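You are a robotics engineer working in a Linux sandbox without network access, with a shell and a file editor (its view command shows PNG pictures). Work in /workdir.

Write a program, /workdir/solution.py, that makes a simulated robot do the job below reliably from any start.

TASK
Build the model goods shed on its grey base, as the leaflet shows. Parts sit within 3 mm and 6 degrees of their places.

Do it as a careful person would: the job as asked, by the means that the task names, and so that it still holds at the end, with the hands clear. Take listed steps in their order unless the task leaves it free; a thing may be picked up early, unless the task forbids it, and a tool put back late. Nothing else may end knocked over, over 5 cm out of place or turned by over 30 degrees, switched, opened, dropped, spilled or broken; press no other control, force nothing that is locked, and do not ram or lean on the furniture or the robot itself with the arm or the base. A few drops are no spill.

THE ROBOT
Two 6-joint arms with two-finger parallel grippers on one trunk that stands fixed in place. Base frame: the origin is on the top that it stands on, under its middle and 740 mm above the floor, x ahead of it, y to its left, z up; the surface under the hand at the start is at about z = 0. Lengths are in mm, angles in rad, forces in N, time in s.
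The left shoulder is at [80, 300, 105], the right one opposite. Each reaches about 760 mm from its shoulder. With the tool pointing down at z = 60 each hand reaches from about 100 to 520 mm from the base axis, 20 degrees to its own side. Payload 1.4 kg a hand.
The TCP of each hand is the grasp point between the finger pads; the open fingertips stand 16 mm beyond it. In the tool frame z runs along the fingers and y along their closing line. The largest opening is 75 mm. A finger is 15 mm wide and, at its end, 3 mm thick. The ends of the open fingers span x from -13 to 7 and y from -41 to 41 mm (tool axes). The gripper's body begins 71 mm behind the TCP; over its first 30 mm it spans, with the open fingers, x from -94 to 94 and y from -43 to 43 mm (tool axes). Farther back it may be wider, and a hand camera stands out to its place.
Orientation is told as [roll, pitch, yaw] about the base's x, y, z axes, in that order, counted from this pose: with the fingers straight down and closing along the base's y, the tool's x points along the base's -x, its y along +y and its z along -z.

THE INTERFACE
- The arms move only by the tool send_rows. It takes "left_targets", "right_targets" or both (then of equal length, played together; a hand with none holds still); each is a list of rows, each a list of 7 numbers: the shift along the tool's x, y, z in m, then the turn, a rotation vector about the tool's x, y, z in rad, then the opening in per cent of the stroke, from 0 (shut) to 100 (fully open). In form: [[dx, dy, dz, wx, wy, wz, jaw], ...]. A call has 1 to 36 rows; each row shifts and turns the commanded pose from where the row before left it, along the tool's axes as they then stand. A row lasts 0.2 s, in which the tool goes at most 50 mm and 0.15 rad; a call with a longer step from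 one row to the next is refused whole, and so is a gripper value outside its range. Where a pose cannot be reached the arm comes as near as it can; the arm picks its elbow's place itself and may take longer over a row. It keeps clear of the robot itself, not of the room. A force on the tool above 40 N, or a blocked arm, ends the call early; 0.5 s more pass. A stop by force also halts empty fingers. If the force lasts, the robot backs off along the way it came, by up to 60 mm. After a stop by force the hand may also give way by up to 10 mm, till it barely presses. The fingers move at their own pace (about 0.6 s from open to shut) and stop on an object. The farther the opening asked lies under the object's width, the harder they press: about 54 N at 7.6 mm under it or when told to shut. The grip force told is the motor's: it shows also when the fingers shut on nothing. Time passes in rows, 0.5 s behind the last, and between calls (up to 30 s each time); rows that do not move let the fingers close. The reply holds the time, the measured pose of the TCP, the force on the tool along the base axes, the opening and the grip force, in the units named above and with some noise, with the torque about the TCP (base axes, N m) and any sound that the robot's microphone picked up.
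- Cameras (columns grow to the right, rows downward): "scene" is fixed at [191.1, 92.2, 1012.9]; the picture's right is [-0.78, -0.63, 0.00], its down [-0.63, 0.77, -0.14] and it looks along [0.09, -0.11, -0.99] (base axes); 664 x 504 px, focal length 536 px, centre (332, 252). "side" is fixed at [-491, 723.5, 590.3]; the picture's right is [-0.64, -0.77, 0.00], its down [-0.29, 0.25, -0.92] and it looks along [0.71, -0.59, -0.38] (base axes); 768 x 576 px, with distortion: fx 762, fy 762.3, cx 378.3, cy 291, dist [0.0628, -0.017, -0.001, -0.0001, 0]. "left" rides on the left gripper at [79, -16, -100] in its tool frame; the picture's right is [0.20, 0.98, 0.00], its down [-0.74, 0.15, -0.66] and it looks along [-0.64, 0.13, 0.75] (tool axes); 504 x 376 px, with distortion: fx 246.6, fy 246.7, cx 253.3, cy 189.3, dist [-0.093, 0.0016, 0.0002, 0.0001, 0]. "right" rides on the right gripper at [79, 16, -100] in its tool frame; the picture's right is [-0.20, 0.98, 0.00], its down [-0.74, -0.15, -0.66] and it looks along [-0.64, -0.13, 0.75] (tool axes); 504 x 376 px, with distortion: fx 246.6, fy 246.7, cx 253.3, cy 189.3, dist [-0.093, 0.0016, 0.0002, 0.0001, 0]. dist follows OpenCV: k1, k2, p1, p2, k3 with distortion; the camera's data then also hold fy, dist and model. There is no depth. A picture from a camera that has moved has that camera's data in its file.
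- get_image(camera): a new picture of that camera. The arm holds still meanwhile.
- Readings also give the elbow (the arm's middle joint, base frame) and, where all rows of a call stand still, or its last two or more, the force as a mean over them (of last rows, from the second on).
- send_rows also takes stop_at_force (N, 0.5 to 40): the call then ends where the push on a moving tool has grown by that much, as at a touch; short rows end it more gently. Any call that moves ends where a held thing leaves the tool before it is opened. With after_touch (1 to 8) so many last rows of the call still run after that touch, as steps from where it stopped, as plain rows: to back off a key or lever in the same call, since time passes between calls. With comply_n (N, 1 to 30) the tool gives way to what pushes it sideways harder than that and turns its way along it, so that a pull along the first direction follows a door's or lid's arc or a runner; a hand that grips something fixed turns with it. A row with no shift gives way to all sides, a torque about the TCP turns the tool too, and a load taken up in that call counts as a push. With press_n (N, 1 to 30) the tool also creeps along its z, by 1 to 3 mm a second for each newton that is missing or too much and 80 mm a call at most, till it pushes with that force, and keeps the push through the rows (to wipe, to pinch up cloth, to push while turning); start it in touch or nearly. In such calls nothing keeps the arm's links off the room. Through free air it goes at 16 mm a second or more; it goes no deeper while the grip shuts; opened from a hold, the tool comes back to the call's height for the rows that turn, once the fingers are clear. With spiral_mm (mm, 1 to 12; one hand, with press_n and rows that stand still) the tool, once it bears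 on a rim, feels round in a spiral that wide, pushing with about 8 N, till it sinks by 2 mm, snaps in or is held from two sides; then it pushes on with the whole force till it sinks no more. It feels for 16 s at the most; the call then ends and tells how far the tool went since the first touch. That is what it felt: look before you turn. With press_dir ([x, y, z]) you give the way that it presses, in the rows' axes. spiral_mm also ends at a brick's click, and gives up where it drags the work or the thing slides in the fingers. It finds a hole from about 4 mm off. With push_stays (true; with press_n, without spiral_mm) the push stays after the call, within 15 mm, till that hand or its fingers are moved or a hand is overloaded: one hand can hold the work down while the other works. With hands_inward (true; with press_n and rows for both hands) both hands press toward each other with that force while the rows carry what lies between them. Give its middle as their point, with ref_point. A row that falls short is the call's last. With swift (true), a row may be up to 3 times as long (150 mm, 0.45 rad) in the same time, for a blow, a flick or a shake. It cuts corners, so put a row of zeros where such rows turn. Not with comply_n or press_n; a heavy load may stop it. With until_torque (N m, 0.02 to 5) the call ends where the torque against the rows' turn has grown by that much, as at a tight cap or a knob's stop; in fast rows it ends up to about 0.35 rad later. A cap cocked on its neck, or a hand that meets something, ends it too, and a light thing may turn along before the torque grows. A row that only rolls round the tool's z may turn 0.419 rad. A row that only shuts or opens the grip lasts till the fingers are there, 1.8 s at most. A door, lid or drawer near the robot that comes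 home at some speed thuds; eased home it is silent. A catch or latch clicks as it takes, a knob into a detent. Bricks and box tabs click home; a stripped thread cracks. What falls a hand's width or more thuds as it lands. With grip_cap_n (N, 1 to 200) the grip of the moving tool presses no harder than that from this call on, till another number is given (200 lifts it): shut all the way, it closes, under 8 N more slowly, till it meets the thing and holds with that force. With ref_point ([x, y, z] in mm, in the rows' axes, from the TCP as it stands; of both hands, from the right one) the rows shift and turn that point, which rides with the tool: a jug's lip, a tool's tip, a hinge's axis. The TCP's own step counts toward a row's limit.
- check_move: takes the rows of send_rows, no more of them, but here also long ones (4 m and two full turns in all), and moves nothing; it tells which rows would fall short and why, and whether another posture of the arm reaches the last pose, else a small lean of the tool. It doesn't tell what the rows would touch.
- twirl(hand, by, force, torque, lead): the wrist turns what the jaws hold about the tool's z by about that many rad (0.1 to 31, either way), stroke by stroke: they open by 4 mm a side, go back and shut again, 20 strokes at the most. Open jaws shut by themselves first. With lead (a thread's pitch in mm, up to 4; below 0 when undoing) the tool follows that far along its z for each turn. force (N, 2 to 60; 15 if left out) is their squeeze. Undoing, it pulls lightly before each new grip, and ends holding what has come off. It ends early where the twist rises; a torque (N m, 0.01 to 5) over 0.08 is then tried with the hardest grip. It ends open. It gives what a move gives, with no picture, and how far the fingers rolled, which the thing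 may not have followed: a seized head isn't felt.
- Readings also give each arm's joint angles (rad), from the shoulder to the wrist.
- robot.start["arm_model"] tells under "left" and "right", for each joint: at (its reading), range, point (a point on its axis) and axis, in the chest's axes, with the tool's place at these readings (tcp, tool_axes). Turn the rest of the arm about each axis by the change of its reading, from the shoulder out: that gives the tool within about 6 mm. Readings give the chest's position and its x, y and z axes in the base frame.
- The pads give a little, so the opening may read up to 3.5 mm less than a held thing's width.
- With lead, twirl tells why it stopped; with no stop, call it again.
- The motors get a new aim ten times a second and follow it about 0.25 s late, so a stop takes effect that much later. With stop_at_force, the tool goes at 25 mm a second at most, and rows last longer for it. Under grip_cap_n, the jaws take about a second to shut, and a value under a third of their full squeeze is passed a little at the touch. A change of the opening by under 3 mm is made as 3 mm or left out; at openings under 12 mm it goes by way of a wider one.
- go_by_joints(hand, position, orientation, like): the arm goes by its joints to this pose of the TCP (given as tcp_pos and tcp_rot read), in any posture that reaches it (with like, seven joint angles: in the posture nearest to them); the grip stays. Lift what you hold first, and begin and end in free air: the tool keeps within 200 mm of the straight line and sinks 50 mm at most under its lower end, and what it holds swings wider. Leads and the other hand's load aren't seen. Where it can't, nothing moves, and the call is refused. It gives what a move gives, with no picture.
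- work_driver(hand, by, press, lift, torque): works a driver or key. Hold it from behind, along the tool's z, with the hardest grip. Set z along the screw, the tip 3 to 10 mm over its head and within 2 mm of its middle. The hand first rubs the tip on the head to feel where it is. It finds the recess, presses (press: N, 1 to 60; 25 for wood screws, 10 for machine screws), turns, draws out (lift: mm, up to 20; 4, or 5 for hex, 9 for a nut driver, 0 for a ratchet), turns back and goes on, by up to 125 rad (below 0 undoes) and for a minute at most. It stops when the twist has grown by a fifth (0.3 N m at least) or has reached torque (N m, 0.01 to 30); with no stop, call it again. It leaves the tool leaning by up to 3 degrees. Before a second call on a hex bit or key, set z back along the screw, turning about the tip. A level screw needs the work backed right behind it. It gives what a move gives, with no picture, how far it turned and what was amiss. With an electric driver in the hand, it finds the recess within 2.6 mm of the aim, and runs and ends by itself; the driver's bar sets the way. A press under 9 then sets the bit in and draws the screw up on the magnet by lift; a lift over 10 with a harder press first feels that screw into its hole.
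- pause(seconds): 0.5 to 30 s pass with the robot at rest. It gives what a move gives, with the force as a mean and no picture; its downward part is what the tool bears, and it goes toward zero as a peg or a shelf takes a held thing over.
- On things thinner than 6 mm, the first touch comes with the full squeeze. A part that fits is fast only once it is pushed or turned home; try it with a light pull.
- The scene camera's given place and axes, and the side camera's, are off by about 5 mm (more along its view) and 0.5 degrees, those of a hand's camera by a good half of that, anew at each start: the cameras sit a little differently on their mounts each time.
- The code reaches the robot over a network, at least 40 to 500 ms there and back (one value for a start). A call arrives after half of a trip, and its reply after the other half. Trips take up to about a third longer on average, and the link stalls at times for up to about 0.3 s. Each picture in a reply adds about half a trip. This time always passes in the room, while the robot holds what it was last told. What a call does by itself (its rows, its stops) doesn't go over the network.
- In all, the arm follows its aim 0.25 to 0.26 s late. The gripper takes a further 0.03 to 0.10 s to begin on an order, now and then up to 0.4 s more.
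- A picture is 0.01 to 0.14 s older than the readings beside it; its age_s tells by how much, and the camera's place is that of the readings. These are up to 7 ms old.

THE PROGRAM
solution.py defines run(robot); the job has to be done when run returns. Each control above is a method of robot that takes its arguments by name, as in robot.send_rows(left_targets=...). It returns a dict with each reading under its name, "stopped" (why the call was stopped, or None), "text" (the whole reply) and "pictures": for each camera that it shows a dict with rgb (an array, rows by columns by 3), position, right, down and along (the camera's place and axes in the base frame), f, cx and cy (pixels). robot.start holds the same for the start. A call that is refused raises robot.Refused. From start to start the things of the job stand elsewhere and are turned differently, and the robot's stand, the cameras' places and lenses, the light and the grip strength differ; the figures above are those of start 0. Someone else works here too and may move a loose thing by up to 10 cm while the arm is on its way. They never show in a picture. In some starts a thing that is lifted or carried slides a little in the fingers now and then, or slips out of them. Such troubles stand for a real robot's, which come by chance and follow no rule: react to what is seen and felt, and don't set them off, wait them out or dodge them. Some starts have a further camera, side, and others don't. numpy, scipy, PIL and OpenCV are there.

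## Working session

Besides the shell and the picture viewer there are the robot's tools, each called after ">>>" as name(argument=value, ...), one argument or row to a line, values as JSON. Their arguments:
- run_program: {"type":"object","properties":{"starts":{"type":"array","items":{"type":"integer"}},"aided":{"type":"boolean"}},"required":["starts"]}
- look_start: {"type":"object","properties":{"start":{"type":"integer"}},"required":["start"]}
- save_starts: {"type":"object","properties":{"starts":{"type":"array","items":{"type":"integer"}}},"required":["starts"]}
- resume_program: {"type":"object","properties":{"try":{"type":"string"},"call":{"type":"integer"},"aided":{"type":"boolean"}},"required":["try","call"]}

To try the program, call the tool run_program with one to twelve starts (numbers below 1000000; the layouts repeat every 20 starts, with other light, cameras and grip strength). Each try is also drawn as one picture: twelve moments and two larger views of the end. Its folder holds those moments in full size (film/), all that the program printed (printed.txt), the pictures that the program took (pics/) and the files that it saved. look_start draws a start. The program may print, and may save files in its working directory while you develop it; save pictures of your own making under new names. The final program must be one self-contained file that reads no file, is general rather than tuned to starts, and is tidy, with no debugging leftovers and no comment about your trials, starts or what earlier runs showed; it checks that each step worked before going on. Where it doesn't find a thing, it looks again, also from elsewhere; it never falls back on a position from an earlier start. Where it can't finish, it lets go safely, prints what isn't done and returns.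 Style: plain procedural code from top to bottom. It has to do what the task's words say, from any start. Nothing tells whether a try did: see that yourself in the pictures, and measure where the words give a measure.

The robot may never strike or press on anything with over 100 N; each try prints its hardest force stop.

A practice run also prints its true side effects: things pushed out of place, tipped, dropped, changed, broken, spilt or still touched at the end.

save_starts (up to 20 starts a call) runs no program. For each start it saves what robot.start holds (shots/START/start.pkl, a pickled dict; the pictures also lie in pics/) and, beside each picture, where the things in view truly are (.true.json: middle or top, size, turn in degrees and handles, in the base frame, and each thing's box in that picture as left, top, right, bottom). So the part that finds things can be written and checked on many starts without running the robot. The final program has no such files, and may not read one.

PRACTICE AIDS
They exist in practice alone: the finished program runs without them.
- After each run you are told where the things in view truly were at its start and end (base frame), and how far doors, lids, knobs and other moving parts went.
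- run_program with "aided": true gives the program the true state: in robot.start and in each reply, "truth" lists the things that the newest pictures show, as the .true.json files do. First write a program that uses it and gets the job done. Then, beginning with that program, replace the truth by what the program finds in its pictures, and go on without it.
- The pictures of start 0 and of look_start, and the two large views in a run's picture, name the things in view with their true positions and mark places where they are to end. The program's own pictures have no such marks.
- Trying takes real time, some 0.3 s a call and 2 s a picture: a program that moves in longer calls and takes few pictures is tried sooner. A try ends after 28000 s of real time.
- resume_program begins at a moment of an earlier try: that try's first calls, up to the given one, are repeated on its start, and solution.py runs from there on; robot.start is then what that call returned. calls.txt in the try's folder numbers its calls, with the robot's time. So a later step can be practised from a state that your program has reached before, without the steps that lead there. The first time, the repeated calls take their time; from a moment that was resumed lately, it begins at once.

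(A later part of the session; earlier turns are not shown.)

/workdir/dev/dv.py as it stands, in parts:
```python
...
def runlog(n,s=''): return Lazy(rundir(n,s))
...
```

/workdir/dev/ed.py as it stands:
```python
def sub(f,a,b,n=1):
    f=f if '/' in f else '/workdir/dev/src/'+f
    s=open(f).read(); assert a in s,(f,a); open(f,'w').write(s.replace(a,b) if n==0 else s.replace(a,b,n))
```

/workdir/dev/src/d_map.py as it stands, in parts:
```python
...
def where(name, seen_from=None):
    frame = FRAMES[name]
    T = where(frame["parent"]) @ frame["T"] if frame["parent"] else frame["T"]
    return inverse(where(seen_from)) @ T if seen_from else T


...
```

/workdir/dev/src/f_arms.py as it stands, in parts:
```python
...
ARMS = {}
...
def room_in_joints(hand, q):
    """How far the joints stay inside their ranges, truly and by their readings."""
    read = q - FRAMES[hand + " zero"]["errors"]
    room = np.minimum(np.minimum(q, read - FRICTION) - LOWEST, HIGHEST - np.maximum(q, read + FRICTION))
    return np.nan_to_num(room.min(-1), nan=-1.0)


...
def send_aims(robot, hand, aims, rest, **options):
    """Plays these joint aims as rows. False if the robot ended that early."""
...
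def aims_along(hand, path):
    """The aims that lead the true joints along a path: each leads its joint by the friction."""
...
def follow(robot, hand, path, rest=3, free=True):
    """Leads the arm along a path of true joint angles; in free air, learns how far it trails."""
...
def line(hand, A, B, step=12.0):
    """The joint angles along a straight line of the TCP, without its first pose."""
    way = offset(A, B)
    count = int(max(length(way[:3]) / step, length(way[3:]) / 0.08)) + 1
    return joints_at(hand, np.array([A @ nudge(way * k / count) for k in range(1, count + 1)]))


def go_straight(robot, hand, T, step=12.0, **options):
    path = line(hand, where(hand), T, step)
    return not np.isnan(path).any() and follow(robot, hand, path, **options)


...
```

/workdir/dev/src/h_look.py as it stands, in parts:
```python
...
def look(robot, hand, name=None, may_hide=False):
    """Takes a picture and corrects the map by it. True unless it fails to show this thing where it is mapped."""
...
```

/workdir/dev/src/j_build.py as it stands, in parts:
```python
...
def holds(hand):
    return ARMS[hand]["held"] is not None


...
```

```bash
cd /workdir/dev; cat src/i_grasp.py src/j_build.py src/k_run.py
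```

```text
# ---------------------------------------------------------------- choosing a grasp

# Where the pads may press each kind of part: the point, the turn of their closing line from the
# part's y axis in degrees, the part's width there, and how far beyond the TCP that point may lie.
WALL_HOLDS = [((x, 0, z), 0, 5.5, (0, 4, 8)) for x in (-8, 0, 8) for z in (48, 54)] + [((0, 0, 45), 90, 58.8, (12,))]
DOOR_HOLDS = [((x, 0, 55), 0, 5.5, (10.5,)) for x in (-10, -5, 0, 5, 10)] + WALL_HOLDS[-1:]
GABLE_HOLDS = [((x, 0, z), 0, 5.5, (0,)) for x in (-8, 0, 8) for z in (42, 54, 66)] + [((0, 0, 55), 90, 70.8, (12,))]
HOLDS = {
    "post": [((0, 0, 57), 0, 16, (0, 9))],
    "plain": WALL_HOLDS, "window": WALL_HOLDS, "door": DOOR_HOLDS, "gable": GABLE_HOLDS, "partition": GABLE_HOLDS,
    "beam": [((x, 0, 7), 0, 10, (11, 13)) for x in (-68, -42, -34, -26, 26, 34, 42, 68)],
    "roof": [((x, 0, 46), across, 12, (9, 11)) for x in (-10, 0, 10) for across in (0, 180)],
    "chimney": [((0, 0, 36), 0, 21.8, (-8, 0, 7))],
    "vent": [((0, 0, 23), 0, 17, (0, 4, 9)), ((0, 0, 23), 90, 24.8, (0, 4, 9))],
    "barrel": [((x, 0, 22), 0, 21.4, (0, 5, 9)) for x in (-2.5, 0, 2.5)],
    "pot": [((0, 0, 19), 0, 13.3, (3, 6, 9))],
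}
JAW_ROOM = 15.0  # by how much the fingers open wider than the part


def grasps(hand, name):
    """The poses of the TCP on a part in which the hand touches it with the pads alone,
    the part's width at each, and how firm each is."""
    found = []
    tilts = turn("y", np.arange(-180, 180, 10) * DEG) @ DOWN
    for point, across, width, depths in HOLDS[kind_of(name)]:
        balls = hand_balls(hand, [width + 2])
        for depth in depths:
            poses = at(*point, across * DEG) @ tilts @ at(z=-depth)
            free = gaps(apply(poses, balls[:, :3]), balls[:, 3], FRAMES[name]["form"]["pieces"]) > 0
            found += [(T, width, 1 - depth / 50 - length(point[:2]) / 400) for T in poses[free]]
    return [np.array(column) for column in zip(*found)]


def headroom(name, T, grasp):
    """How far the hand must rise from this grasp to be clear above the part in pose T."""
    top = apply(T, FRAMES[name]["form"]["outline"])[..., 2].max(-1)
    return top + 28 - (T @ grasp)[..., 2, 3]


def ease(hand, name, T, poses, widths, entry=None):
    """From 0 to 1, for each turn of the part that looks the same and each grasp: how well the hand
    takes the part from pose T or, given the depth of its seat, sets it there."""
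    poses = symmetries(name)[:, None] @ poses
    worth, tools, hulls = np.zeros(poses.shape[:2]), T @ poses, obstacles(hand, family(name))
    middle = apply(T, FRAMES[name]["form"]["outline"]).mean(0) + (0, 0, (entry or 0) + 5)
    for width in np.unique(widths):
        some = np.nonzero((tools[..., 2, 2] < -0.4) & (widths == width))
        heights = (np.full(len(some[0]), entry + 10) if entry else headroom(name, T, poses[some]))[:, None] * (0, 0.2, 0.5, 1)
        q = joints_at(hand, at(z=heights, yaw=0 * heights) @ tools[some][:, None])
        room = room_in_joints(hand, q).min(-1)
        some, q, room = tuple(index[room > 0.01] for index in some), q[room > 0.01], room[room > 0.01]
        gap = clearance(hand, q, (width, min(width + JAW_ROOM, STROKE)), hulls).min(1)
        upright = np.exp(-(np.arcsin(-tools[some][:, 2, 0]) - 5 * DEG) ** 2)
        sight = np.linspace((tools[some] @ FRAMES[hand + " camera"]["T"])[:, :3, 3], middle, 14, axis=1)[:, :-2]
        seen = np.interp(gaps(sight, 0, hulls), (-3, 3), (0.65, 1)) if entry else 1
        worth[some] = np.interp(gap, (-7, -1, 1, 3, 8), (0, 0.03, 0.3, 0.65, 1)) * np.minimum(room / 0.1, 1) ** 0.5 * upright * seen
    return worth


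def spare_places(name):
    """Places (support, pose on it, depth) where a part can be put down for a new grasp: free
    places in its rack, and free spots on the table, where it stands up or lies as it does now."""
    form, hulls = FRAMES[name]["form"], obstacles(None, family(name) + ["mat"])[1:]
    places = [(rack, place, 10) for other, (rack, place) in RACKED.items()
              if name in RACKED and rack == RACKED[name][0] and (other == name or FRAMES[other]["parent"] == "base")
              and FRAMES[other]["form"]["high"][0] >= form["high"][0]]
    rests = [] if name in RACKED else [np.eye(4)]
    if lean_of(where(name)) > 45 * DEG and not FRAMES[name]["parent"]:
        rests.append(pose(where(name)[:3, :3], (0, 0, -(form["outline"] @ where(name)[2, :3]).min())))
    for rest in rests:
        spots = RANDOM.uniform(*np.clip(round_the_mat(), (130, -900), (500, 900)), (3000, 2))
        poses = at(*spots.T, yaw=RANDOM.uniform(-np.pi, np.pi, len(spots))) @ rest
        filling = np.concatenate([form["outline"], (form["outline"] + form["outline"].mean(0)) / 2])
        free = gaps(apply(poses, filling), 0, hulls)
        places += [(None, poses[k], 8) for k in np.argsort(-np.minimum(free, 25), kind="stable")[:50] if free[k] > 8]
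    return places


def pose_of(place):
    return where(place[0]) @ place[1] if place[0] else place[1]


def plan_move(name, goal):
    """The best next move of a part toward its goal: the hand, the grasp, the part's width there and the
    place to bring it to, which is a spare one if no grasp serves both for taking it and for the goal."""
    options = {hand: grasps(hand, name) for hand in HANDS}

    def eases(T, entry=None):
        return {hand: ease(hand, name, T, *options[hand][:2], entry) for hand in HANDS}

    def best(start, end, place):
        moves = []
        for hand, (poses, widths, firmness) in options.items():
            low, high = np.sort([start[hand].max(0), end[hand].max(0)], 0)
            worth = low * (0.8 + 0.2 * high) * firmness
            k = worth.argmax()
            before, after = symmetries(name)[[start[hand][:, k].argmax(), end[hand][:, k].argmax()]]
            moves.append((worth[k], hand, before @ poses[k], widths[k], (place[0], place[1] @ after @ inverse(before), place[2])))
        return max(moves, key=first)

    here, there = eases(where(name)), eases(pose_of(goal), goal[2])
    moves = [best(here, there, goal)]
    reachable = min(max(each.max() for each in either.values()) for either in (here, there))
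    for place in spare_places(name) if moves[0][0] < 0.3 * reachable else []:
        worth, *move = best(here, eases(pose_of(place), place[2]), place)
        onward = best(eases(pose_of(place)), there, goal)[0] if worth > 0 else 0
        moves.append((0.5 * min(worth, onward) + 1e-3 * (worth + onward), *move))
        if moves[-1][0] > 0.35 * reachable:
            break
    worth, *move = max(moves, key=first)
    say("STEP", name, move[0], round(worth, 2), "tilt", round(np.arcsin(-(where(name) @ move[1])[2, 0]) / DEG), move[1][:3, 3], move[3][0], move[3][1][:3, 3])
    return move if worth > 0 else None


def spare_place(hand, name):
    """The best place to put down the part that this hand holds."""
    grasp, width = where(hand, name)[None], np.array([ARMS[hand]["width"]])
    worths = [(worth, (place[0], place[1] @ turned, place[2])) for place in spare_places(name)
              for worth, turned in zip(ease(hand, name, pose_of(place), grasp, width, place[2])[:, 0], symmetries(name))]
    return max(worths, key=first)[1]


# ---------------------------------------------------------------- taking and setting parts

GRIP_FORCE = 50.0
CLOSING = spread(0.2, 3.0, 0.2, 3.0, 0.2, 3.0)
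BUMPED = spread(0.5, 0.5, 0.02, 0.01, 0.01, 0.3)
PRESSED = spread(1.0, 1.0, 1.5, 0.4, 0.4, 0.2)
RELEASED = spread(0.7, 0.7, 1.0, 1.2, 1.2, 1.2)
# How far off a part may be along its x and y and still enter its seat, if it is not a wall.
PLAY = {"post": (0.5, 0.5), "beam": (3.0, 0.6), "roof": (3.0, 3.0), "chimney": (0.7, 0.7), "vent": (0.6, 0.5),
        "barrel": (0.6, 0.6), "pot": (0.9, 0.9)}


def holds(hand):
    return ARMS[hand]["held"] is not None


def rise(robot, hand, height):
    """Lifts the hand straight up by this much, or as far as the joints allow."""
    path = line(hand, where(hand), at(z=height) @ where(hand))
    path = path[np.cumprod(room_in_joints(hand, path) > -0.01).astype(bool)]
    return len(path) > 0 and follow(robot, hand, path, free=False)


def relax(robot, hand):
    """Takes the push off the arm without moving it."""
    arm = ARMS[hand]
    arm["side"] = np.zeros(6)
    send_aims(robot, hand, [arm["read"] + arm["bias"]], 1)


def approach(robot, hand, name, grasp, height, within):
    """Brings the open hand to this height over its grasp, looking and correcting till it is about that near."""
    for patience in (1.0, 1.0, 1.6, 2.2, 2.8):
        goal = at(z=height) @ where(name) @ grasp
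        say("  approach", round(height), six(offset(where(hand), goal)), six(doubt(name, hand)))
        if length(goal[:3, 3] - where(hand)[:3, 3]) < within * patience:
            return True
        go_straight(robot, hand, goal)
        if not look(robot, hand, name if height else None):
            break
    return False


def take(robot, hand, name, grasp, width):
    """Picks a part up. True if the fingers have closed on it."""
    arm, grip, lift = ARMS[hand], hand + " grip", headroom(name, where(name), grasp)
    arm.update(jaw=width + JAW_ROOM, width=width)
    if not (travel(robot, hand, joints_at(hand, at(z=lift) @ where(name) @ grasp)) and look(robot, hand, name)
            and approach(robot, hand, name, grasp, lift, 3.5)):
        return False
    near = approach(robot, hand, name, grasp, 0, 1.5)
    if near:
        relax(robot, hand)
        set_jaws(robot, hand, 0, grip_cap_n=GRIP_FORCE)
        send_aims(robot, hand, [], 4)
    say("  opening", arm["opening"], width)
    if not (near and width - 4 < arm["opening"] < width + 2):
        set_jaws(robot, hand, width + JAW_ROOM)
        rise(robot, hand, lift)
        FRAMES[name]["sure"] = False
        return False
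    if FRAMES[name]["parent"]:
        loosen(FRAMES[name]["parent"], BUMPED)
    put(grip, grasp, np.zeros((6, 6)), name)
    hang(grip, hand)
    put(name, inverse(grasp), np.zeros((6, 6)), grip)
    loosen(grip, CLOSING)
    settle(grip, np.eye(4), (30, 0.15, 30, 0.3, 30, 0.4), hand)
    say("  grip", six(offset(np.eye(4), FRAMES[grip]["T"])), six(doubt(grip, hand)))
    arm["held"] = name
    rise(robot, hand, max(30, 100 - where(name)[2, 3]))
    return True


def insert(robot, hand, name, support, seat, entry):
    """Brings the held part down into its seat; where it meets the rim, lifts it and aims where
    the seat is likeliest to be after all. True if it has gone in."""
    def tool_at(height, aside=(0, 0)):
        return at(z=height) @ pose_of((support, seat)) @ at(*aside) @ inverse(where(name, hand))

    def height():
        return where(name)[2, 3] - pose_of((support, seat))[2, 3]

    def watch():
        seen = holds(hand) and look(robot, hand, support)
        say("  seen", seen, six(offset(seat, where(name, support))), doubt(name, support)[:3], "grip", six(offset(np.eye(4), FRAMES[hand + " grip"]["T"])))
        return seen

    def lower(heights, aside):
        follow(robot, hand, joints_at(hand, np.array([tool_at(z, aside) for z in heights])), free=False)
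        say("  lowered, by readings", six(offset(seat, where(name, support))), aside)
        loosen(hand, PRESSED)
        if support:
            loosen(lineage(support)[-1], BUMPED)
        seen = watch()
        loosen(hand, PRESSED)
        return seen

    entered, play = max(entry / 2, entry - 4.5), PLAY.get(kind_of(name), (0.6, 2.0))
    aims = np.array(list(itertools.product(np.linspace(-2, 2, 17), repeat=2)))
    hits = np.exp(-np.square((aims[:, None] - aims) / np.hypot(play, 0.5)).sum(2))
    chances = (1 + np.square(aims / 0.9).sum(1)) ** -2
    hovers = joints_at(hand, np.array([tool_at(entry + gap) for gap in (30, 20, 10)]))
    if not (holds(hand) and travel(robot, hand, hovers[np.minimum(room_in_joints(hand, hovers), 0.02).argmax()]) and watch()):
        return False
    for attempt in range(14):
        aim = aims[(hits @ chances).argmax()]
        go_straight(robot, hand, tool_at(entry + 5, aim), step=6)
        if not (watch() and lower(np.linspace(entry + 4, max(entry - 9, -4), 6), aim)):
            return False
        for _ in range(2):
            if 3 < height() < entered and not lower(np.linspace(height(), -4, int(height() / 6) + 2)[1:], aim):
                return False
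        if height() < entered:
            say("TAPS", name, attempt + 1)
            return True
        chances *= 1 - 0.8 * np.exp(-np.square((aims - offset(seat, where(name, support))[:2]) / play).sum(1))
        loosen(hand + " grip", 2 * CREEP)
        rise(robot, hand, entry + 12 - height())
    return False


def let_go(robot, hand, support):
    """Opens the fingers, leaves the part on this support, lifts the hand off it and looks at it."""
    arm = ARMS[hand]
    name = arm["held"]
    relax(robot, hand)
    hang(name, support)
    loosen(name, RELEASED)
    arm["held"] = None
    set_jaws(robot, hand, arm["width"] + JAW_ROOM)
    rise(robot, hand, headroom(name, where(name), where(hand, name)))
    look(robot, hand, name)


def move_part(robot, name, goal):
    """Makes one move of a part toward its goal. One that does not go in is put down for a new grasp."""
    move = plan_move(name, goal)
    if not (move and take(robot, move[0], name, *move[1:3])):
        return
    hand, place = move[0], move[3]
    if not insert(robot, hand, name, *place) and holds(hand):
        rise(robot, hand, place[2] + 10)
        place = spare_place(hand, name)
        say("NOTE aside", name, place[0], place[1][:3, 3])
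        insert(robot, hand, name, *place)
    if holds(hand):
        let_go(robot, hand, place[0])


# ---------------------------------------------------------------- the job

# The leaflet's steps: each part with what it sits on, its seat there, and how far above the seat it enters.
STEPS = {
    **{f"post {number}": ("base", at(x, y, 4), 14) for number, (x, y) in enumerate(SOCKETS, 1)},
    "partition": ("base", at(-10, 0, DECK, np.pi / 2), 60.5),
    "gable 1": ("base", at(-78, 0, DECK, np.pi / 2), 60.5),
    "gable 2": ("base", at(58, 0, DECK, np.pi / 2), 60.5),
    "plain": ("base", at(-44, 40, DECK), 60.5),
    "window 1": ("base", at(24, 40, DECK), 60.5),
    "door": ("base", at(-44, -40, DECK), 60.5),
    "window 2": ("base", at(24, -40, DECK), 60.5),
    "beam": ("base", at(-10, 0, 98), 12),
    "roof": ("base", at(-10, 0, 75), 12),
    "chimney": ("roof", at(50, 0, 43.2), 9),
    "vent": ("roof", at(-47, 0, 43.2), 9),
    "barrel": ("base", at(85, -36, 14), 4),
    "pot": ("chimney", at(0, 0, 36), 5.7),
}


def nearest_seat(name):
    support, seat, _ = STEPS[name]
    return min(seat @ symmetries(name), key=lambda T: length(offset(T, where(name, support))[3:]))


def seated(name):
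    """Whether the part has been seen in its seat."""
    miss = offset(nearest_seat(name), where(name, STEPS[name][0]))
    return (FRAMES[name]["sure"] and name in things() and length(miss[:2]) < 2.6 and abs(miss[2]) < 3.2
            and length(miss[3:5]) < 4 * DEG and (abs(miss[5]) < 4.5 * DEG or len(symmetries(name)) > 4))


def build_step(robot, name):
    """Sets one part, in several moves if need be. True if it has been seen in its seat."""
    for _ in range(6):
        if not all(FRAMES[thing]["sure"] or locate(robot, thing) for thing in ("base", name)):
            break
        if not seated(name):
            move_part(robot, name, STEPS[name])
        say("  seated?", name, FRAMES[name]["sure"], six(offset(nearest_seat(name), where(name, STEPS[name][0]))), six(doubt(name, STEPS[name][0])))
        if seated(name):
            settle(name, nearest_seat(name), (0.5, 0.5, 0.4, 0.4, 0.4, 1.5 if len(symmetries(name)) < 5 else 30), STEPS[name][0])
            return True
    return False


def run(robot):
    missing = list(STEPS)
    if survey(robot) and all(locate(robot, name) for name in ("post rack", "wall rack", *LOOSE)):
        for name in STEPS:
            if not build_step(robot, name):
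                break
            missing.remove(name)
    for hand in HANDS:
        park(robot, hand)
    print("Not done: " + ", ".join(missing) if missing else "The shed is built.")
```

```bash
cd /workdir/dev; cat dv.py main_dev.py build.sh sm.sh res.py ed.py; cat plan.py; ls; ls ../runs
```

```text
"""dev harness: the core plus logging, aided map, overlays"""
import glob,pickle,json,sys,time,os
sys.path.insert(0,'/workdir/dev')
for _f in sorted(glob.glob('/workdir/dev/src/[a-z]_*.py')): exec(compile(open(_f).read(),_f,'exec'))
from camu import sheet,start
np.set_printoptions(precision=2,suppress=True,linewidth=200)
KIND={'goods shed base':'base','grooved timber post':'post','door panel':'door','window panel':'window','plain brick panel':'plain','plastered partition':'partition','brick gable':'gable','ridge beam':'beam','slate roof':'roof'}
def truth_of(s): return json.load(open(f'/workdir/shots/{s%20}/pics/000_scene.true.json'))['things']
def aided_map(truth,leaf=((470,257),(507,-143))):
    x,y=truth[1]['centre'][0]+25,truth[1]['centre'][1]-48
    put('mat',at(x+98,y+225),spread(3,3,.1,.01,.01,.1),form=FORMS['mat'])
    put('post rack',at(x,y),spread(.5,.5,.1,.02,.02,.2),form=FORMS['post rack']);put('wall rack',at(x+45,y+450),spread(2,2,.1,.02,.02,.2),form=FORMS['wall rack'])
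    n={}
    for t in truth:
        k=KIND[t['name']];n[k]=n.get(k,0)+1;name=f'{k} {n[k]}' if k in('post','window','gable') else k
        put(name,at(*t['centre'][:2],t['foot_top_z'][0],t['yaw']*DEG),spread(.7,.7,.1,.05,.05,.6) if k in('base','roof','beam') else spread(.6,.6,.1,.2,.2,.6),form=FORMS[k])
    A,B=np.array(leaf,float);u=unit(B-A);m=np.array([-u[1],u[0]])
    FIXTURES['leaflet']=[solid([(*(p+m*d),z) for p in(A-5*u,B+5*u) for d,z in((0,0),(150,262),(250,0))],'lead')['planes']]
LOG=[];_picture=picture;_fit=fit;T0=time.time()
def picture(robot,hand):
    dump();v=_picture(robot,hand);LOG.append(dict(view={**v,'rgb':v['rgb'].astype(np.uint8),'slopes':{}},hand=hand,arms={h:dict(a) for h,a in ARMS.items()},before=small(remember()),fits=[]));v['n']=len(LOG)-1;return v
def small(m): return m[0].astype(np.float32)[:6*len(m[1]),:6*len(m[1])].copy(),{n:{k:v for k,v in f.items() if k not in('form','gain')} for n,f in m[1].items()}
def fit(view,names):
    t=time.time();r=_fit(view,names)
    if 'n' in view and LOG[view['n']]: LOG[view['n']]['fits'].append((names,r,small(remember())[1]))
    say('  fit',view.get('n'),{k:(int(c),round(float(s),2)) for k,(c,s) in r.items() if c},f'{time.time()-t:.1f}s');return r
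OUT=[]
def say(*a):
    OUT.append(' '.join(str(x) for x in a))
    if os.path.basename(os.getcwd())=='dev': print(OUT[-1])
    else: open('say.txt','a').write(f'[{time.time()-T0:.0f}] '+OUT[-1]+'\n')
def dump():
    os.makedirs('L',exist_ok=True)
    for i,l in enumerate(LOG):
        if l is not None: pickle.dump(l,open(f'L/{i:03d}.pkl','wb'))
        if i<len(LOG)-1: LOG[i]=None
class Lazy:
    def __init__(s,d): s.f=sorted(glob.glob(d+'/L/*.pkl'))
    def __len__(s): return len(s.f)
    def __getitem__(s,i): return pickle.load(open(s.f[i],'rb'))
def rundir(n,s=''): return sorted(glob.glob(f'/workdir/runs/{n:03d}_*{s}'))[0]
def runlog(n,s=''): return Lazy(rundir(n,s))
def form_of(n): return FINGERS[int(n.split()[-1])] if 'finger' in n else FORMS.get(kind_of(n))
def load(l,k=None):
    """sets the map to before a logged picture (k None) or after its k-th fit"""
    cov,fr=l['before'];fr=fr if k is None or not l['fits'] else l['fits'][k][2]
    FRAMES.clear();COV[:]=0;COV[:len(cov),:len(cov)]=cov;ARMS.clear();ARMS.update({h:dict(a) for h,a in l['arms'].items()})
    for n,f in fr.items(): FRAMES[n]={**f,'form':form_of(n),'gain':np.eye(len(COV))[f['rows']]}
    for h in HANDS: place_arm(h)
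    return {**l['view'],'rgb':l['view']['rgb'].astype(np.float32),'slopes':{}}
def overlay(view,names,s=2,crop=None,gam=0.7):
    im=(255*(view['rgb']/255)**gam).astype(np.uint8);im=cv2.resize(im,None,fx=s,fy=s,interpolation=cv2.INTER_CUBIC)
    e=expected_edges(view,names) if names else {'index':[]}
    if len(e['index']):
        px,_=edge_pixels(view,e);m,w=measure(view,e,px,2.5)
        for p,a,b in zip(px,m,w): cv2.circle(im,tuple(int(round(v*16)) for v in (p+.5)*s-.5),14,(0,255,0) if abs(a)<1 and b>.3 else (255,255,0) if b>.3 else (255,0,255),-1,cv2.LINE_AA,4)
    return im if crop is None else im[int(crop[2]*s):int(crop[3]*s),int(crop[0]*s):int(crop[1]*s)]
def show(n,idx,s=1.5,cols=3,crop=(52,452,0,260),names=None,k=-1,st='',out='a'):
    L=runlog(n,st) if isinstance(n,int) else n;ims=[]
    for i in idx:
        v=load(L[i],k);ims.append(overlay(v,[x for x in things() if 'finger' not in x or L[i]['hand'] in x] if names is None else names,s,crop))
    sheet(ims,cols,f'/workdir/v/{out}.png',1,list(idx))
def rect(view,T,ax,ra,rb,off,s=8,gam=0.6,grid=10):
    """view of the plane of thing pose T (camera axes) spanned by axes ax=(a,b); b is up"""
    a=np.arange(ra[0],ra[1],1/s);b=np.arange(rb[1],rb[0],-1/s);A,B=np.meshgrid(a,b);P=np.full((A.size,3),float(off));P[:,ax[0]]=A.ravel();P[:,ax[1]]=B.ravel()
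    m=project(view,apply(T,P)).astype(np.float32).reshape(*A.shape,2)
    im=(255*(np.clip(cv2.remap(view['rgb'],m[...,0],m[...,1],cv2.INTER_CUBIC),0,255)/255.)**gam).astype(np.uint8)
    for x in range(-200,201,grid):
        for y in range(-200,201,grid): cv2.circle(im,(int((x-ra[0])*s),int((rb[1]-y)*s)),2 if x==0 or y==0 else 1,(0,255,255),-1)
    return im
def six(x): return np.r_[x[:3],x[3:]/DEG].round(2)
def begin(robot,layout):
    enter_arms(robot.start);enter_fixtures(robot.start['pictures']['scene']['position']);aided_map(truth_of(layout))
    for h in HANDS:
        confirm(make_view(h+' camera',robot.start['pictures'][h]),[f'{h} finger -1',f'{h} finger 1'],0.3);set_aim(robot,h)
        say(h,'mount',six(offset(ARMS[h]['mount'],FRAMES[h+' camera']['T'])))
def report(layout):
    tr={KIND[t['name']]:t for t in truth_of(layout)};P=np.array(truth_of(layout)[1]['centre'][:2])+(25,-48)
    d=where('post rack')[:2,3]-P
    say('rack off',d.round(1),round(yaw_of(where('post rack'))/DEG,1),'wall',(where('wall rack','post rack')[:2,3]).round(1),'mat',where('mat','post rack')[:2,3].round(1),'leaflet',(where('leaflet')[:2,3]-where('mat')[:2,3]).round())
    W=at(*P)@inverse(where('post rack'))
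    for n in('base','roof','beam'):
        T=W@where(n);say(' ',n,FRAMES[n]['sure'],(T[:2,3]-tr[n]['centre'][:2]).round(1),round(T[2,3],1),round((yaw_of(T)/DEG-tr[n]['yaw']+180)%360-180,1))
    say(' ',*[f"{n} {FRAMES[n]['sure']} {(W@where(n))[:3,3].round()} {yaw_of(where(n))/DEG:.0f}" for n in('chimney','barrel','vent','pot')])
def layout_here(): return int(os.getcwd().split('start')[-1])%20
def wrap(name,show=lambda r:r):
    f=globals()[name]
    def g(*a,**k):
        t=time.time();r=f(*a,**k);say(name,*[x for x in a if isinstance(x,str)],'->',show(r),f'{time.time()-t:.1f}s');return r
    globals()[name]=g
wrap('seek');wrap('spot');wrap('inspect');wrap('locate');wrap('pass_through');wrap('route',lambda r:r is not None);wrap('viewpoint',lambda r:r and r[0])
def checkpoint(robot,tag):
    """state for resume_program: the number of the last call is in calls.txt at this clock"""
    r=robot.pause(seconds=0.5);say('CHECKPOINT',tag,'clock',r['clock'])
    [v.update(slopes={},rgb=None) for v in LENSES.values()];pickle.dump((remember()[0],{n:{k:v for k,v in f.items() if k not in('form',)} for n,f in FRAMES.items()},ARMS,FIXTURES,LENSES),open(f'ck_{tag}.pkl','wb'))
def restore(path):
    cov,fr,arms,fx,ln=pickle.load(open(path,'rb'));LENSES.update(ln);FRAMES.clear();COV[:]=cov;ARMS.clear();ARMS.update(arms);FIXTURES.clear();FIXTURES.update(fx)
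    for n,f in fr.items(): FRAMES[n]={**f,'form':form_of(n)}
wrap('take');wrap('insert');wrap('build_step');wrap('plan_move',lambda r:r is not None)
def closeups(L,items,name,z=10,r=32,s=6,cols=6,names=None,out='a'):
    """items: picture numbers or (number, fit index); a plain and an overlaid crop round a thing"""
    ims=[];lab=[]
    for it in items:
        i,k=it if isinstance(it,tuple) else (it,-1)
        v=load(L[i],k);p=project(v,apply(where(name,v['camera']),[(0,0,z)]))[0].astype(int).clip(r,v['size']-r);c=(p[0]-r,p[0]+r,p[1]-r,p[1]+r)
        ims+=[overlay(v,[],s,c),overlay(v,names or [name],s,c)];lab+=[it]*2
    sheet(ims,cols,f'/workdir/v/{out}.png',1,lab)
import sys; sys.path.insert(0,'/workdir/dev')
from dv import *
import dv
RESUME=None
class Stop(Exception): pass
def halt(robot):
    say('NOTE halted');raise Stop
def run(robot):
  try:
    k0=0
    if RESUME: restore(RESUME[0]);k0=RESUME[1]
    else:
      survey(robot)
      for name in ("post rack","wall rack","base","roof","beam","chimney","barrel","vent","pot"): locate(robot,name)
      report(layout_here())
    for k,name in list(enumerate(STEPS))[k0:]:
        checkpoint(robot,k)
        if not build_step(robot,name): break
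    fixed_view(robot,2.3)
  except Stop: pass
  finally: dump()
#!/bin/bash
cat /workdir/dev/src/[a-z]_*.py > /workdir/dev/core.py
#!/bin/bash
for d in /workdir/runs/$1*; do echo "== $d $(tail -1 $d/say.txt | cut -c1-8)"; grep -e TAPS $d/say.txt | sed 's/.*TAPS //; s/ \([0-9]*\)$/:\1/' | tr '\n' ',' ; echo; grep -e 'False' -e 'NOTE' $d/say.txt | cut -c1-130 | head -${2:-14}; tail -2 $d/printed.txt 2>/dev/null; done
"""python res.py RUN K [START]: sets solution.py to resume there and prints the call"""
import sys,glob,re
d=sorted(glob.glob(f'/workdir/runs/{int(sys.argv[1]):03d}_*'+(sys.argv[3] if len(sys.argv)>3 else '')))[0];k=sys.argv[2]
clock=re.findall(rf'CHECKPOINT {k} clock ([\d.]+)',open(d+'/say.txt').read())[-1]
calls=[l.split() for l in open(d+'/calls.txt') if 'pause' in l];c=min(calls,key=lambda l:abs(float(l[1])-float(clock)))
s=open('/workdir/solution.py').read();open('/workdir/solution.py','w').write(re.sub(r'RESUME=.*',f"RESUME=('{d}/ck_{k}.pkl',{k})",s,count=1));print(d,c,clock)
def sub(f,a,b,n=1):
    f=f if '/' in f else '/workdir/dev/src/'+f
    s=open(f).read(); assert a in s,(f,a); open(f,'w').write(s.replace(a,b) if n==0 else s.replace(a,b,n))
from dv import *
import dv
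SC={**pickle.load(open('sca.pkl','rb')),**pickle.load(open('scb.pkl','rb'))}
def world(s):
    FRAMES.clear();COV[:]=0;FIXTURES.clear();enter_arms(start(s));enter_fixtures(start(s)['pictures']['scene']['position']);enter_kit()
    LENSES.update({h:make_view(h+' camera',start(s)['pictures'][h]) for h in HANDS});W=SC[s][0];FRAMES['mat']['T']=W['mat'];middle=W['mat'][:2,3]
    FIXTURES["unknown"]=beside_the_mat()
    for n in ('leaflet','base','roof','beam','chimney','barrel','vent','pot'): put(n,W[n],np.zeros((6,6)),None,FORMS[n])
if __name__=='__main__':
  W=[0]
  def s2(*a):
    if a[0]=='STEP': W[0]=a[3]
  dv.say=s2
  for s in map(int,sys.argv[1:]) if sys.argv[1:] else range(20):
    world(s);out=[];t=time.time()
    for name,goal in STEPS.items():
        o=''
        for k in range(4):
            m=plan_move(name,goal)
            if not m: o+='*';break
            h,g,wd,pl=m;o+=f"{h[0]}{round(np.arcsin(-(where(name)@g)[2,0])/DEG/10):d}:{min(9,int(W[0]*10))}"
            put(name,pl[1],np.zeros((6,6)),pl[0])
            if pl[0]==goal[0]: break
            o+='>'
        put(name,goal[1],np.zeros((6,6)),goal[0]);out.append(o)
    print('%2d'%s,' '.join(out),round(time.time()-t),flush=True)
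  print('  ',' '.join(f'{s[:4]:4}' for s in STEPS))
__pycache__
a.txt
b.txt
build.sh
bundle.py
camu.py
core.py
diag.py
dv.py
ed.py
expl.py
fitshape.py
g9.pkl
g9b.pkl
g9c.pkl
kin.py
lab.py
main_dev.py
old
par.json
par2.json
plan.py
reg.pkl
res.py
resid.py
s9.pkl
sca.pkl
scb.pkl
shp.py
slide.py
sm.sh
src
t1.py
t10.py
t11.py
t2.py
t3.py
t4.py
t5.py
t6.py
t7.py
t8.py
t9.py
002_start0
003_start1
004_start16
005_start36
006_start36
007_start56
008_start76
009_start96
010_start100
010_start101
010_start110
010_start112
013_start107
014_start127
015_start107
016_start107
017_start107
018_start107
019_start121
019_start132
020_start132
021_start141
021_start152
022_start141
022_start152
023_start141
023_start163
024_start161
024_start172
025_start1005
025_start1006
025_start1009
025_start1012
```

```bash
cd /workdir/dev; cat > /tmp/e1.py <<'EOF'
from ed import sub
sub('j_build.py','seen = holds(hand) and look(robot, hand, support)','seen = holds(hand) and look(robot, hand, support, may_hide=True)')
sub('f_arms.py','''    arm = ARMS[hand]
    before = arm["read"]
    done = send_aims(robot, hand, aims_along(hand, path), rest)
''','''    arm = ARMS[hand]
    before = arm["read"]
    done = len(path) > 0 and not np.isnan(path).any() and send_aims(robot, hand, aims_along(hand, path), rest)
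''')
sub('f_arms.py','''    path = line(hand, where(hand), T, step)
    return not np.isnan(path).any() and follow(robot, hand, path, **options)
''','''    return follow(robot, hand, line(hand, where(hand), T, step), **options)
''')
sub('j_build.py','''    path = path[np.cumprod(room_in_joints(hand, path) > -0.01).astype(bool)]
    return len(path) > 0 and follow(robot, hand, path, free=False)
''','''    return follow(robot, hand, path[np.cumprod(room_in_joints(hand, path) > -0.01).astype(bool)], free=False)
''')
EOF
python /tmp/e1.py; OMP_NUM_THREADS=1 python -c "import dv"; grep -n -e 'window 1' ../runs/025_start1005/say.txt | grep -v ' fit ' | cut -c1-150 | head -30; ls ../runs/025_start1005/L | wc -l;  ls ../runs/025_start1012/L | wc -l; grep -n -e 'roof' ../runs/025_start1012/say.txt | grep -v ' fit ' | cut -c1-150 | tail -30
```

```text
795:[542] STEP window 1 right 0.76 tilt 20 [-1.37  0.   57.76] base [24. 40. 18.]
796:[542] plan_move window 1 -> True 0.1s
814:[566] take right window 1 -> True 24.1s
819:[572] insert right window 1 base -> False 5.6s
820:[572] NOTE dropped window 1 [313.48 -88.9  108.14]
821:[572]   seated? window 1 False [ 1.27 -0.56 90.27 -0.01  0.28 -0.07] [1.39 1.25 1.17 0.42 0.37 0.5 ]
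830:[593] seek window 1 -> True 10.5s
837:[605]   share window 1 0.28
838:[605] spot window 1 -> False 0.2s
845:[639]   share window 1 0.31
846:[639] spot window 1 -> False 0.3s
854:[654]   share window 1 0.41
855:[654] spot window 1 -> False 0.2s
858:[688]   share window 1 0.41
859:[688] spot window 1 -> False 0.1s
860:[688] inspect window 1 -> False 94.8s
861:[699] seek window 1 -> True 11.1s
868:[713]   share window 1 0.23
869:[713] spot window 1 -> False 0.1s
874:[749]   share window 1 0.25
875:[749] spot window 1 -> False 0.1s
882:[763]   share window 1 0.3
883:[763] spot window 1 -> False 0.1s
886:[795]   share window 1 0.21
887:[795] spot window 1 -> False 0.2s
888:[795] inspect window 1 -> False 96.3s
912:[914] seek window 1 -> True 85.5s
922:[935]   share window 1 0.12
923:[935] spot window 1 -> False 0.1s
930:[955]   share window 1 0.11
119
168
1190:[762] take right roof -> True 11.9s
1195:[768] insert right roof base -> False 5.5s
1196:[768] NOTE dropped roof [ 129.34 -563.79  106.76]
1197:[768]   seated? roof False [ 2.47  5.3  31.87  0.3  -0.4   0.32] [1.32 1.26 1.17 0.41 0.36 0.5 ]
1206:[785] seek roof -> True 6.5s
1215:[793]   share roof 0.22
1216:[793] spot roof -> False 0.9s
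1229:[799]   share roof 0.23
1230:[799] spot roof -> False 1.8s
1239:[805]   share roof 0.22
1240:[805] spot roof -> False 0.6s
1253:[811]   share roof 0.16
1254:[811] spot roof -> False 1.8s
1255:[811] inspect roof -> False 26.3s
1256:[817] seek roof -> False 5.7s
1286:[896] seek roof -> True 46.7s
1295:[912]   share roof 0.1
1296:[912] spot roof -> False 0.7s
1309:[919]   share roof 0.18
1310:[919] spot roof -> False 1.9s
1319:[926]   share roof 0.24
1320:[926] spot roof -> False 0.6s
1333:[932]   share roof 0.29
1334:[932] spot roof -> False 1.8s
1335:[932] inspect roof -> False 36.0s
1336:[979] seek roof -> False 46.3s
1337:[1026] seek roof -> False 47.3s
1346:[1058] seek roof -> False 9.8s
1347:[1058] locate roof -> False 290.4s
1348:[1058] build_step roof -> False 355.6sTraceback (most recent call last):
  File "/tmp/e1.py", line 1, in <module>
    from ed import sub
ModuleNotFoundError: No module named 'ed'
```

```bash
cd /workdir/dev; cat camu.py | head -40; grep -e 'lowered' -e 'seen' -e TAPS ../runs/025_start1006/say.txt | cut -c1-170 | head -70
```

```text
import numpy as np, cv2, json, pickle
from kin import *
def campose(p): 
    R=np.c_[p['right'],p['down'],p['along']];U,_,V=np.linalg.svd(R);return mk(U@V,p['position'])
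def Kof(p): return np.array([[p['f'],0,p['cx']],[0,p.get('fy',p['f']),p['cy']],[0,0,1.]]),np.array(p.get('dist',[0]*5),float)
def proj(p,P,C=None):
    C=campose(p) if C is None else C
    X=(np.atleast_2d(P)-C[:3,3])@C[:3,:3];K,d=Kof(p)
    return cv2.projectPoints(X.astype(float),np.zeros(3),np.zeros(3),K,d)[0][:,0]
def ray(p,uv,C=None):
    C=campose(p) if C is None else C
    K,d=Kof(p);n=cv2.undistortPoints(np.array(uv,float).reshape(-1,1,2),K,d)[:,0]
    return C[:3,3],np.c_[n,np.ones(len(n))]@C[:3,:3].T
def onz(p,uv,z=0,C=None):
    o,d=ray(p,uv,C);return o+d*((z-o[2])/d[:,2])[:,None]
def tri(obs):
    A=np.zeros((3,3));b=np.zeros(3)
    for o,d in obs:
        d=d.ravel()/np.linalg.norm(d);M=np.eye(3)-np.outer(d,d);A+=M;b+=M@o
    return np.linalg.solve(A,b)
def loadpic(path):
    p=json.load(open(path+'.json'));p['rgb']=cv2.imread(path+'.png')[:,:,::-1].copy();return p
def start(s): return pickle.load(open(f'/workdir/shots/{s}/start.pkl','rb'))
def sheet(ims,cols,path,scale=1,labels=None):
    h=max(i.shape[0] for i in ims);w=max(i.shape[1] for i in ims);rows=(len(ims)+cols-1)//cols
    W=np.zeros((int(h*scale)*rows,int(w*scale)*cols,3),np.uint8)
    for k,i in enumerate(ims):
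        i=cv2.resize(i,(int(i.shape[1]*scale),int(i.shape[0]*scale)),interpolation=cv2.INTER_CUBIC if scale>1 else cv2.INTER_AREA)
        i=np.ascontiguousarray(i);cv2.putText(i,str(labels[k]) if labels else str(k),(3,14),0,0.5,(255,255,0),1)
        y,x=(k//cols)*int(h*scale),(k%cols)*int(w*scale);W[y:y+i.shape[0],x:x+i.shape[1]]=i
    cv2.imwrite(path,W[:,:,::-1])
[137]   seen True [-0.82  4.02 44.13  0.47 -0.03  0.39] [0.59 0.2  0.41] grip [ 1.36 -0.03  0.17 -0.06  0.11  0.05]
[141]   seen True [-1.6   0.8  16.18 -0.23  0.14  0.21] [0.57 0.17 0.41] grip [ 1.42 -0.03  0.12 -0.06  0.12  0.04]
[144]   lowered, by readings [-0.29 -0.46  4.46 -0.32  0.02  0.01] [0. 0.]
[145]   seen True [ 0.1  -0.24  4.92 -0.15  0.03 -0.14] [0.61 0.18 0.4 ] grip [ 1.43 -0.03  0.1  -0.06  0.12  0.05]
[147]   lowered, by readings [ 0.21 -0.04  1.02 -0.09  0.03 -0.13] [0. 0.]
[149]   seen True [ 0.09 -0.21  1.44 -0.06  0.01 -0.14] [0.64 0.18 0.42] grip [ 1.45 -0.04 -0.01 -0.07  0.13  0.05]
[149] TAPS post 1 1
[174]   seen True [ 0.96 -2.82 37.82 -0.14 -0.27  0.31] [0.2  0.54 0.32] grip [ 0.16 -0.07 -0.67  0.38  0.03 -0.13]
[178]   seen True [ 0.75 -1.56 15.28 -0.38 -0.81  0.39] [0.17 0.5  0.34] grip [ 0.08 -0.07 -0.76  0.41  0.02 -0.21]
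[180]   lowered, by readings [ 1.83 -1.18 13.93  0.19  0.26  0.18] [0. 0.]
[182]   seen True [ 2.18 -0.88 14.58  0.12  0.2   0.06] [0.17 0.33 0.35] grip [ 0.16 -0.06 -0.78  0.42  0.17 -0.2 ]
[187]   seen True [-1.41  2.96 25.21  0.62  0.7   0.14] [0.15 0.49 0.39] grip [ 0.16 -0.06 -0.7   0.46  0.22 -0.23]
[190]   lowered, by readings [-0.16 -0.53  6.79 -0.1   0.11 -0.08] [0. 0.]
[191]   seen True [ 0.25 -0.41  6.38 -0.12 -0.02 -0.03] [0.17 0.52 0.4 ] grip [ 0.15 -0.05 -0.7   0.47  0.23 -0.24]
[193]   lowered, by readings [ 0.37 -0.54  1.69 -0.   -0.01 -0.03] [0. 0.]
[194]   seen True [ 0.3  -0.6   1.48 -0.08  0.02  0.05] [0.16 0.55 0.4 ] grip [ 0.13 -0.04 -0.72  0.45  0.29 -0.27]
[194] TAPS post 2 2
[217]   seen True [ 2.86 -2.52 44.85 -0.49 -0.22  0.53] [0.19 0.44 0.34] grip [ 0.73  0.01  0.59  0.02 -0.04 -0.05]
[222]   seen True [-1.72 -0.63 17.46 -0.02  0.25  0.12] [0.17 0.42 0.35] grip [ 0.73  0.02  0.64  0.01 -0.08 -0.11]
[225]   lowered, by readings [ 0.11  0.83  5.65 -0.01 -0.17 -0.05] [0. 0.]
[226]   seen True [-0.15 -0.03  6.14 -0.01 -0.24 -0.17] [0.17 0.46 0.38] grip [ 0.72  0.03  0.67  0.01 -0.07 -0.14]
[228]   lowered, by readings [ 0.02 -0.45  1.48 -0.18 -0.27 -0.17] [0. 0.]
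[229]   seen True [-0.21 -0.29  1.66 -0.16 -0.25 -0.14] [0.17 0.51 0.4 ] grip [ 0.72  0.04  0.64  0.02 -0.04 -0.18]
[229] TAPS post 3 1
[255]   seen True [ 2.68  1.31 47.28  0.09 -0.11  0.17] [0.37 0.21 0.47] grip [-0.89 -0.04 -0.17  0.09 -0.48  0.02]
[259]   seen True [ 0.24  1.56 17.63  0.45  0.27  0.3 ] [0.38 0.15 0.5 ] grip [-0.91 -0.05 -0.16  0.06 -0.54  0.02]
[263]   lowered, by readings [-0.7   2.17 13.38  0.09  0.14 -0.4 ] [0. 0.]
[264]   seen True [-0.1   1.95  7.43  0.03 -1.09 -0.41] [1.84 0.15 2.37] grip [ 0.6  -0.07  6.51  0.04 -1.68  0.01]
[267]   lowered, by readings [ 1.44  0.04  0.43 -0.31 -0.52 -0.09] [0. 0.]
[268]   seen True [ 1.61 -0.6  -2.98 -0.33 -1.08 -0.16] [1.67 0.15 1.9 ] grip [ 1.32 -0.05  9.81  0.03 -2.3  -0.01]
[268] TAPS post 4 1
[291]   seen True [ 1.03 -0.98 44.65 -0.1   0.15 -0.08] [0.21 0.44 0.47] grip [-1.32 -0.06  0.21  0.22 -0.22 -0.05]
[296]   seen True [-0.6   1.3  17.81 -0.07  0.14  0.17] [0.18 0.46 0.45] grip [-1.24 -0.05  0.21  0.24 -0.17 -0.13]
[299]   lowered, by readings [ 0.12 -0.5   6.73 -0.01  0.14  0.17] [0. 0.]
[301]   seen True [ 0.07 -0.21  7.04  0.1   0.1   0.26] [0.18 0.5  0.47] grip [-1.23 -0.04  0.15  0.22 -0.15 -0.18]
[304]   lowered, by readings [ 0.06 -0.05  1.26  0.04 -0.08  0.02] [0. 0.]
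[305]   seen True [ 0.02  2.06  0.08  2.76 -0.09  0.03] [0.18 1.58 1.16] grip [-1.77 -0.04  1.37  0.23  2.6  -0.22]
[305] TAPS post 5 1
[327]   seen True [-1.64  0.14 43.79 -0.15  0.15 -0.13] [0.2  0.34 0.48] grip [ 0.38 -0.01  0.6   0.08 -0.06 -0.05]
[330]   seen True [-0.91 -1.02 21.1  -0.16  0.08  0.28] [0.16 0.36 0.42] grip [ 0.35  0.01  0.55  0.07 -0.05 -0.11]
[333]   lowered, by readings [-0.38 -0.22  5.39 -0.17 -0.05  0.16] [0. 0.]
[335]   seen True [-0.4  -0.38  5.5  -0.18 -0.04  0.2 ] [0.16 0.43 0.42] grip [ 0.32  0.03  0.58  0.07 -0.04 -0.14]
[337]   lowered, by readings [-0.14 -0.27  1.31 -0.29 -0.11  0.2 ] [0. 0.]
[338]   seen True [-0.26 -0.36  1.36 -0.22 -0.09  0.24] [0.16 0.48 0.44] grip [ 0.33  0.04  0.59  0.07 -0.03 -0.18]
[338] TAPS post 6 1
[371]   seen True [-1.62 -0.36 81.76  0.07 -0.01 -0.48] [0.35 0.21 0.33] grip [-1.55  0.06 -0.17  0.22 -0.34  0.07]
[376]   seen True [-0.08 -2.29 61.46 -0.61 -0.5   0.17] [0.4  0.17 0.32] grip [-1.51  0.07 -0.18  0.22 -0.42  0.03]
[379]   lowered, by readings [ 0.78 -0.26 49.72 -0.58 -0.53  0.23] [0. 0.]
[380]   seen True [ 0.49 -0.32 49.82 -0.58 -0.46  0.37] [0.47 0.15 0.34] grip [-1.45  0.07 -0.19  0.23 -0.47  0.03]
[385]   lowered, by readings [-0.32 -0.6   0.42  0.02  0.39  0.06] [0. 0.]
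[387]   seen True [ 0.07 -0.67  0.26 -0.04  0.29  0.11] [0.54 0.15 0.33] grip [-1.38  0.07 -0.22  0.21 -0.51  0.01]
[387] TAPS partition 1
[412]   seen True [ 0.96 -0.42 92.7  -0.54 -0.38  0.08] [0.53 0.26 0.31] grip [ 0.67 -0.   -0.08  0.02  0.01  0.01]
[416]   seen True [ 0.06  0.52 62.79  0.23  0.35 -0.34] [0.54 0.22 0.29] grip [ 0.65  0.01 -0.05  0.01 -0.01  0.02]
[419]   lowered, by readings [-0.    0.47 50.03  0.4   0.45  0.16] [0. 0.]
[420]   seen True [ 0.12  0.64 49.91  0.47  0.45  0.2 ] [0.57 0.21 0.29] grip [ 0.64  0.01 -0.05  0.02 -0.01  0.05]
[426]   lowered, by readings [ 0.02  0.84 -0.35 -0.07 -0.08 -0.  ] [0. 0.]
[428]   seen True [-0.11  0.8   0.5  -0.11 -0.15 -0.12] [0.62 0.22 0.28] grip [ 0.61  0.01 -0.07  0.02 -0.    0.05]
[428] TAPS gable 1 1
[458]   seen True [ 1.34  0.87 76.33 -0.39 -0.76  0.12] [0.33 0.36 0.41] grip [ 0.07  0.04  0.95  0.06 -0.08 -0.03]
[462]   seen True [ 0.94 -0.48 61.63 -0.48 -0.47 -0.08] [0.38 0.33 0.44] grip [ 0.08  0.04  0.96  0.09 -0.18 -0.04]
[466]   lowered, by readings [ 0.57  0.12 49.04 -0.29 -0.33 -0.07] [0. 0.]
[467]   seen True [ 0.81 -0.16 48.63 -0.36 -0.37 -0.07] [0.45 0.31 0.47] grip [ 0.09  0.04  0.94  0.11 -0.21 -0.04]
[473]   lowered, by readings [ 0.01 -0.24 -0.79 -0.25 -0.02  0.04] [0. 0.]
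[475]   seen True [-0.08 -0.21  0.06 -0.12  0.03  0.08] [0.51 0.31 0.49] grip [ 0.11  0.03  0.96  0.14 -0.22 -0.09]
[475] TAPS gable 2 1
[498]   seen True [-1.05  1.28 91.2  -0.28 -0.02 -0.31] [0.44 0.23 0.48] grip [-0.72  0.03 -0.23  0.07 -0.29  0.25]
[501]   seen True [ 0.03 -0.3  63.21  0.33 -0.41 -0.04] [0.48 0.18 0.48] grip [-0.73  0.05 -0.24  0.1  -0.29  0.3 ]
[504]   lowered, by readings [-0.08  0.02 50.44  0.33 -0.33 -0.1 ] [0. 0.]
[506]   seen True [ 0.08 -0.42 50.41  0.37 -0.32 -0.02] [0.54 0.16 0.5 ] grip [-0.72  0.05 -0.25  0.1  -0.29  0.32]
```

```bash
cd /workdir/dev; PYTHONPATH=. python /tmp/e1.py; cat > t12.py <<'EOF'
from dv import *
import dv
n,st,name=int(sys.argv[1]),sys.argv[2],sys.argv[3];L=runlog(n,st)
for i in range(int(sys.argv[4]),min(len(L),int(sys.argv[5]))): print(i,L[i]['hand'],L[i]['before'][1][name]['absent'],L[i]['before'][1][name]['T'][:3,3].round(),end=' | ')
EOF
OMP_NUM_THREADS=1 python t12.py 25 1005 'window 1' 92 119; echo; OMP_NUM_THREADS=1 python t12.py 25 1012 roof 140 168
```

```text
92 left False [-23. -48.   4.] | 93 left False [-23. -48.   4.] | 94 right False [-23. -48.   4.] | 95 right False [-23. -48.   4.] | 96 right False [-23. -48.   4.] | 97 right False [-23. -48.   4.] | 98 right False [-23. -48.   4.] | 99 scene True [313. -89. 108.] | 100 scene True [313. -89. 108.] | 101 right False [385.  75.   0.] | 102 right False [385.  75.   0.] | 103 right False [366.  51.   0.] | 104 right False [366.  51.   0.] | 105 right True [366.  51.   0.] | 106 right True [366.  51.   0.] | 107 right True [366.  51.   0.] | 108 right True [366.  51.   0.] | 109 left True [366.  51.   0.] | 110 right False [365. 105.  -0.] | 111 right False [365. 105.  -0.] | 112 left False [551. 326.   0.] | 113 left False [551. 326.   0.] | 114 left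 False [566. 213.  -0.] | 115 left False [566. 213.  -0.] | 116 scene True [566. 213.  -0.] | 117 scene True [566. 213.  -0.] | 118 scene True [0. 0. 0.] | 
140 right False [ 359. -370.   -0.] | 141 right False [ 359. -370.   -0.] | 142 right False [ 359. -370.   -0.] | 143 right False [ 359. -370.   -0.] | 144 right False [ 0.  0. 57.] | 145 right False [ 0.  0. 57.] | 146 right False [ 0.  0. 57.] | 147 right False [ 0.  0. 57.] | 148 right False [ 308. -391.   -0.] | 149 right False [ 308. -391.   -1.] | 150 right False [ 307. -391.   -0.] | 151 right False [ 308. -391.   -1.] | 152 right False [ 308. -391.   -1.] | 153 scene True [ 129. -564.  107.] | 154 scene True [ 129. -564.  107.] | 155 right False [ 259. -585.   -0.] | 156 right False [ 259. -585.   -0.] | 157 right True [0. 0. 0.] | 158 left True [0. 0. 0.] | 159 left True [0. 0. 0.] | 160 right True [0. 0. 0.] | 161 right True [0. 0. 0.] | 162 right True [0. 0. 0.] | 163 right False [ 275. -620.    0.] | 164 right False [ 275. -620.    0.] | 165 scene True [0. 0. 0.] | 166 scene True [0. 0. 0.] | 167 scene True [0. 0. 0.] | 
```

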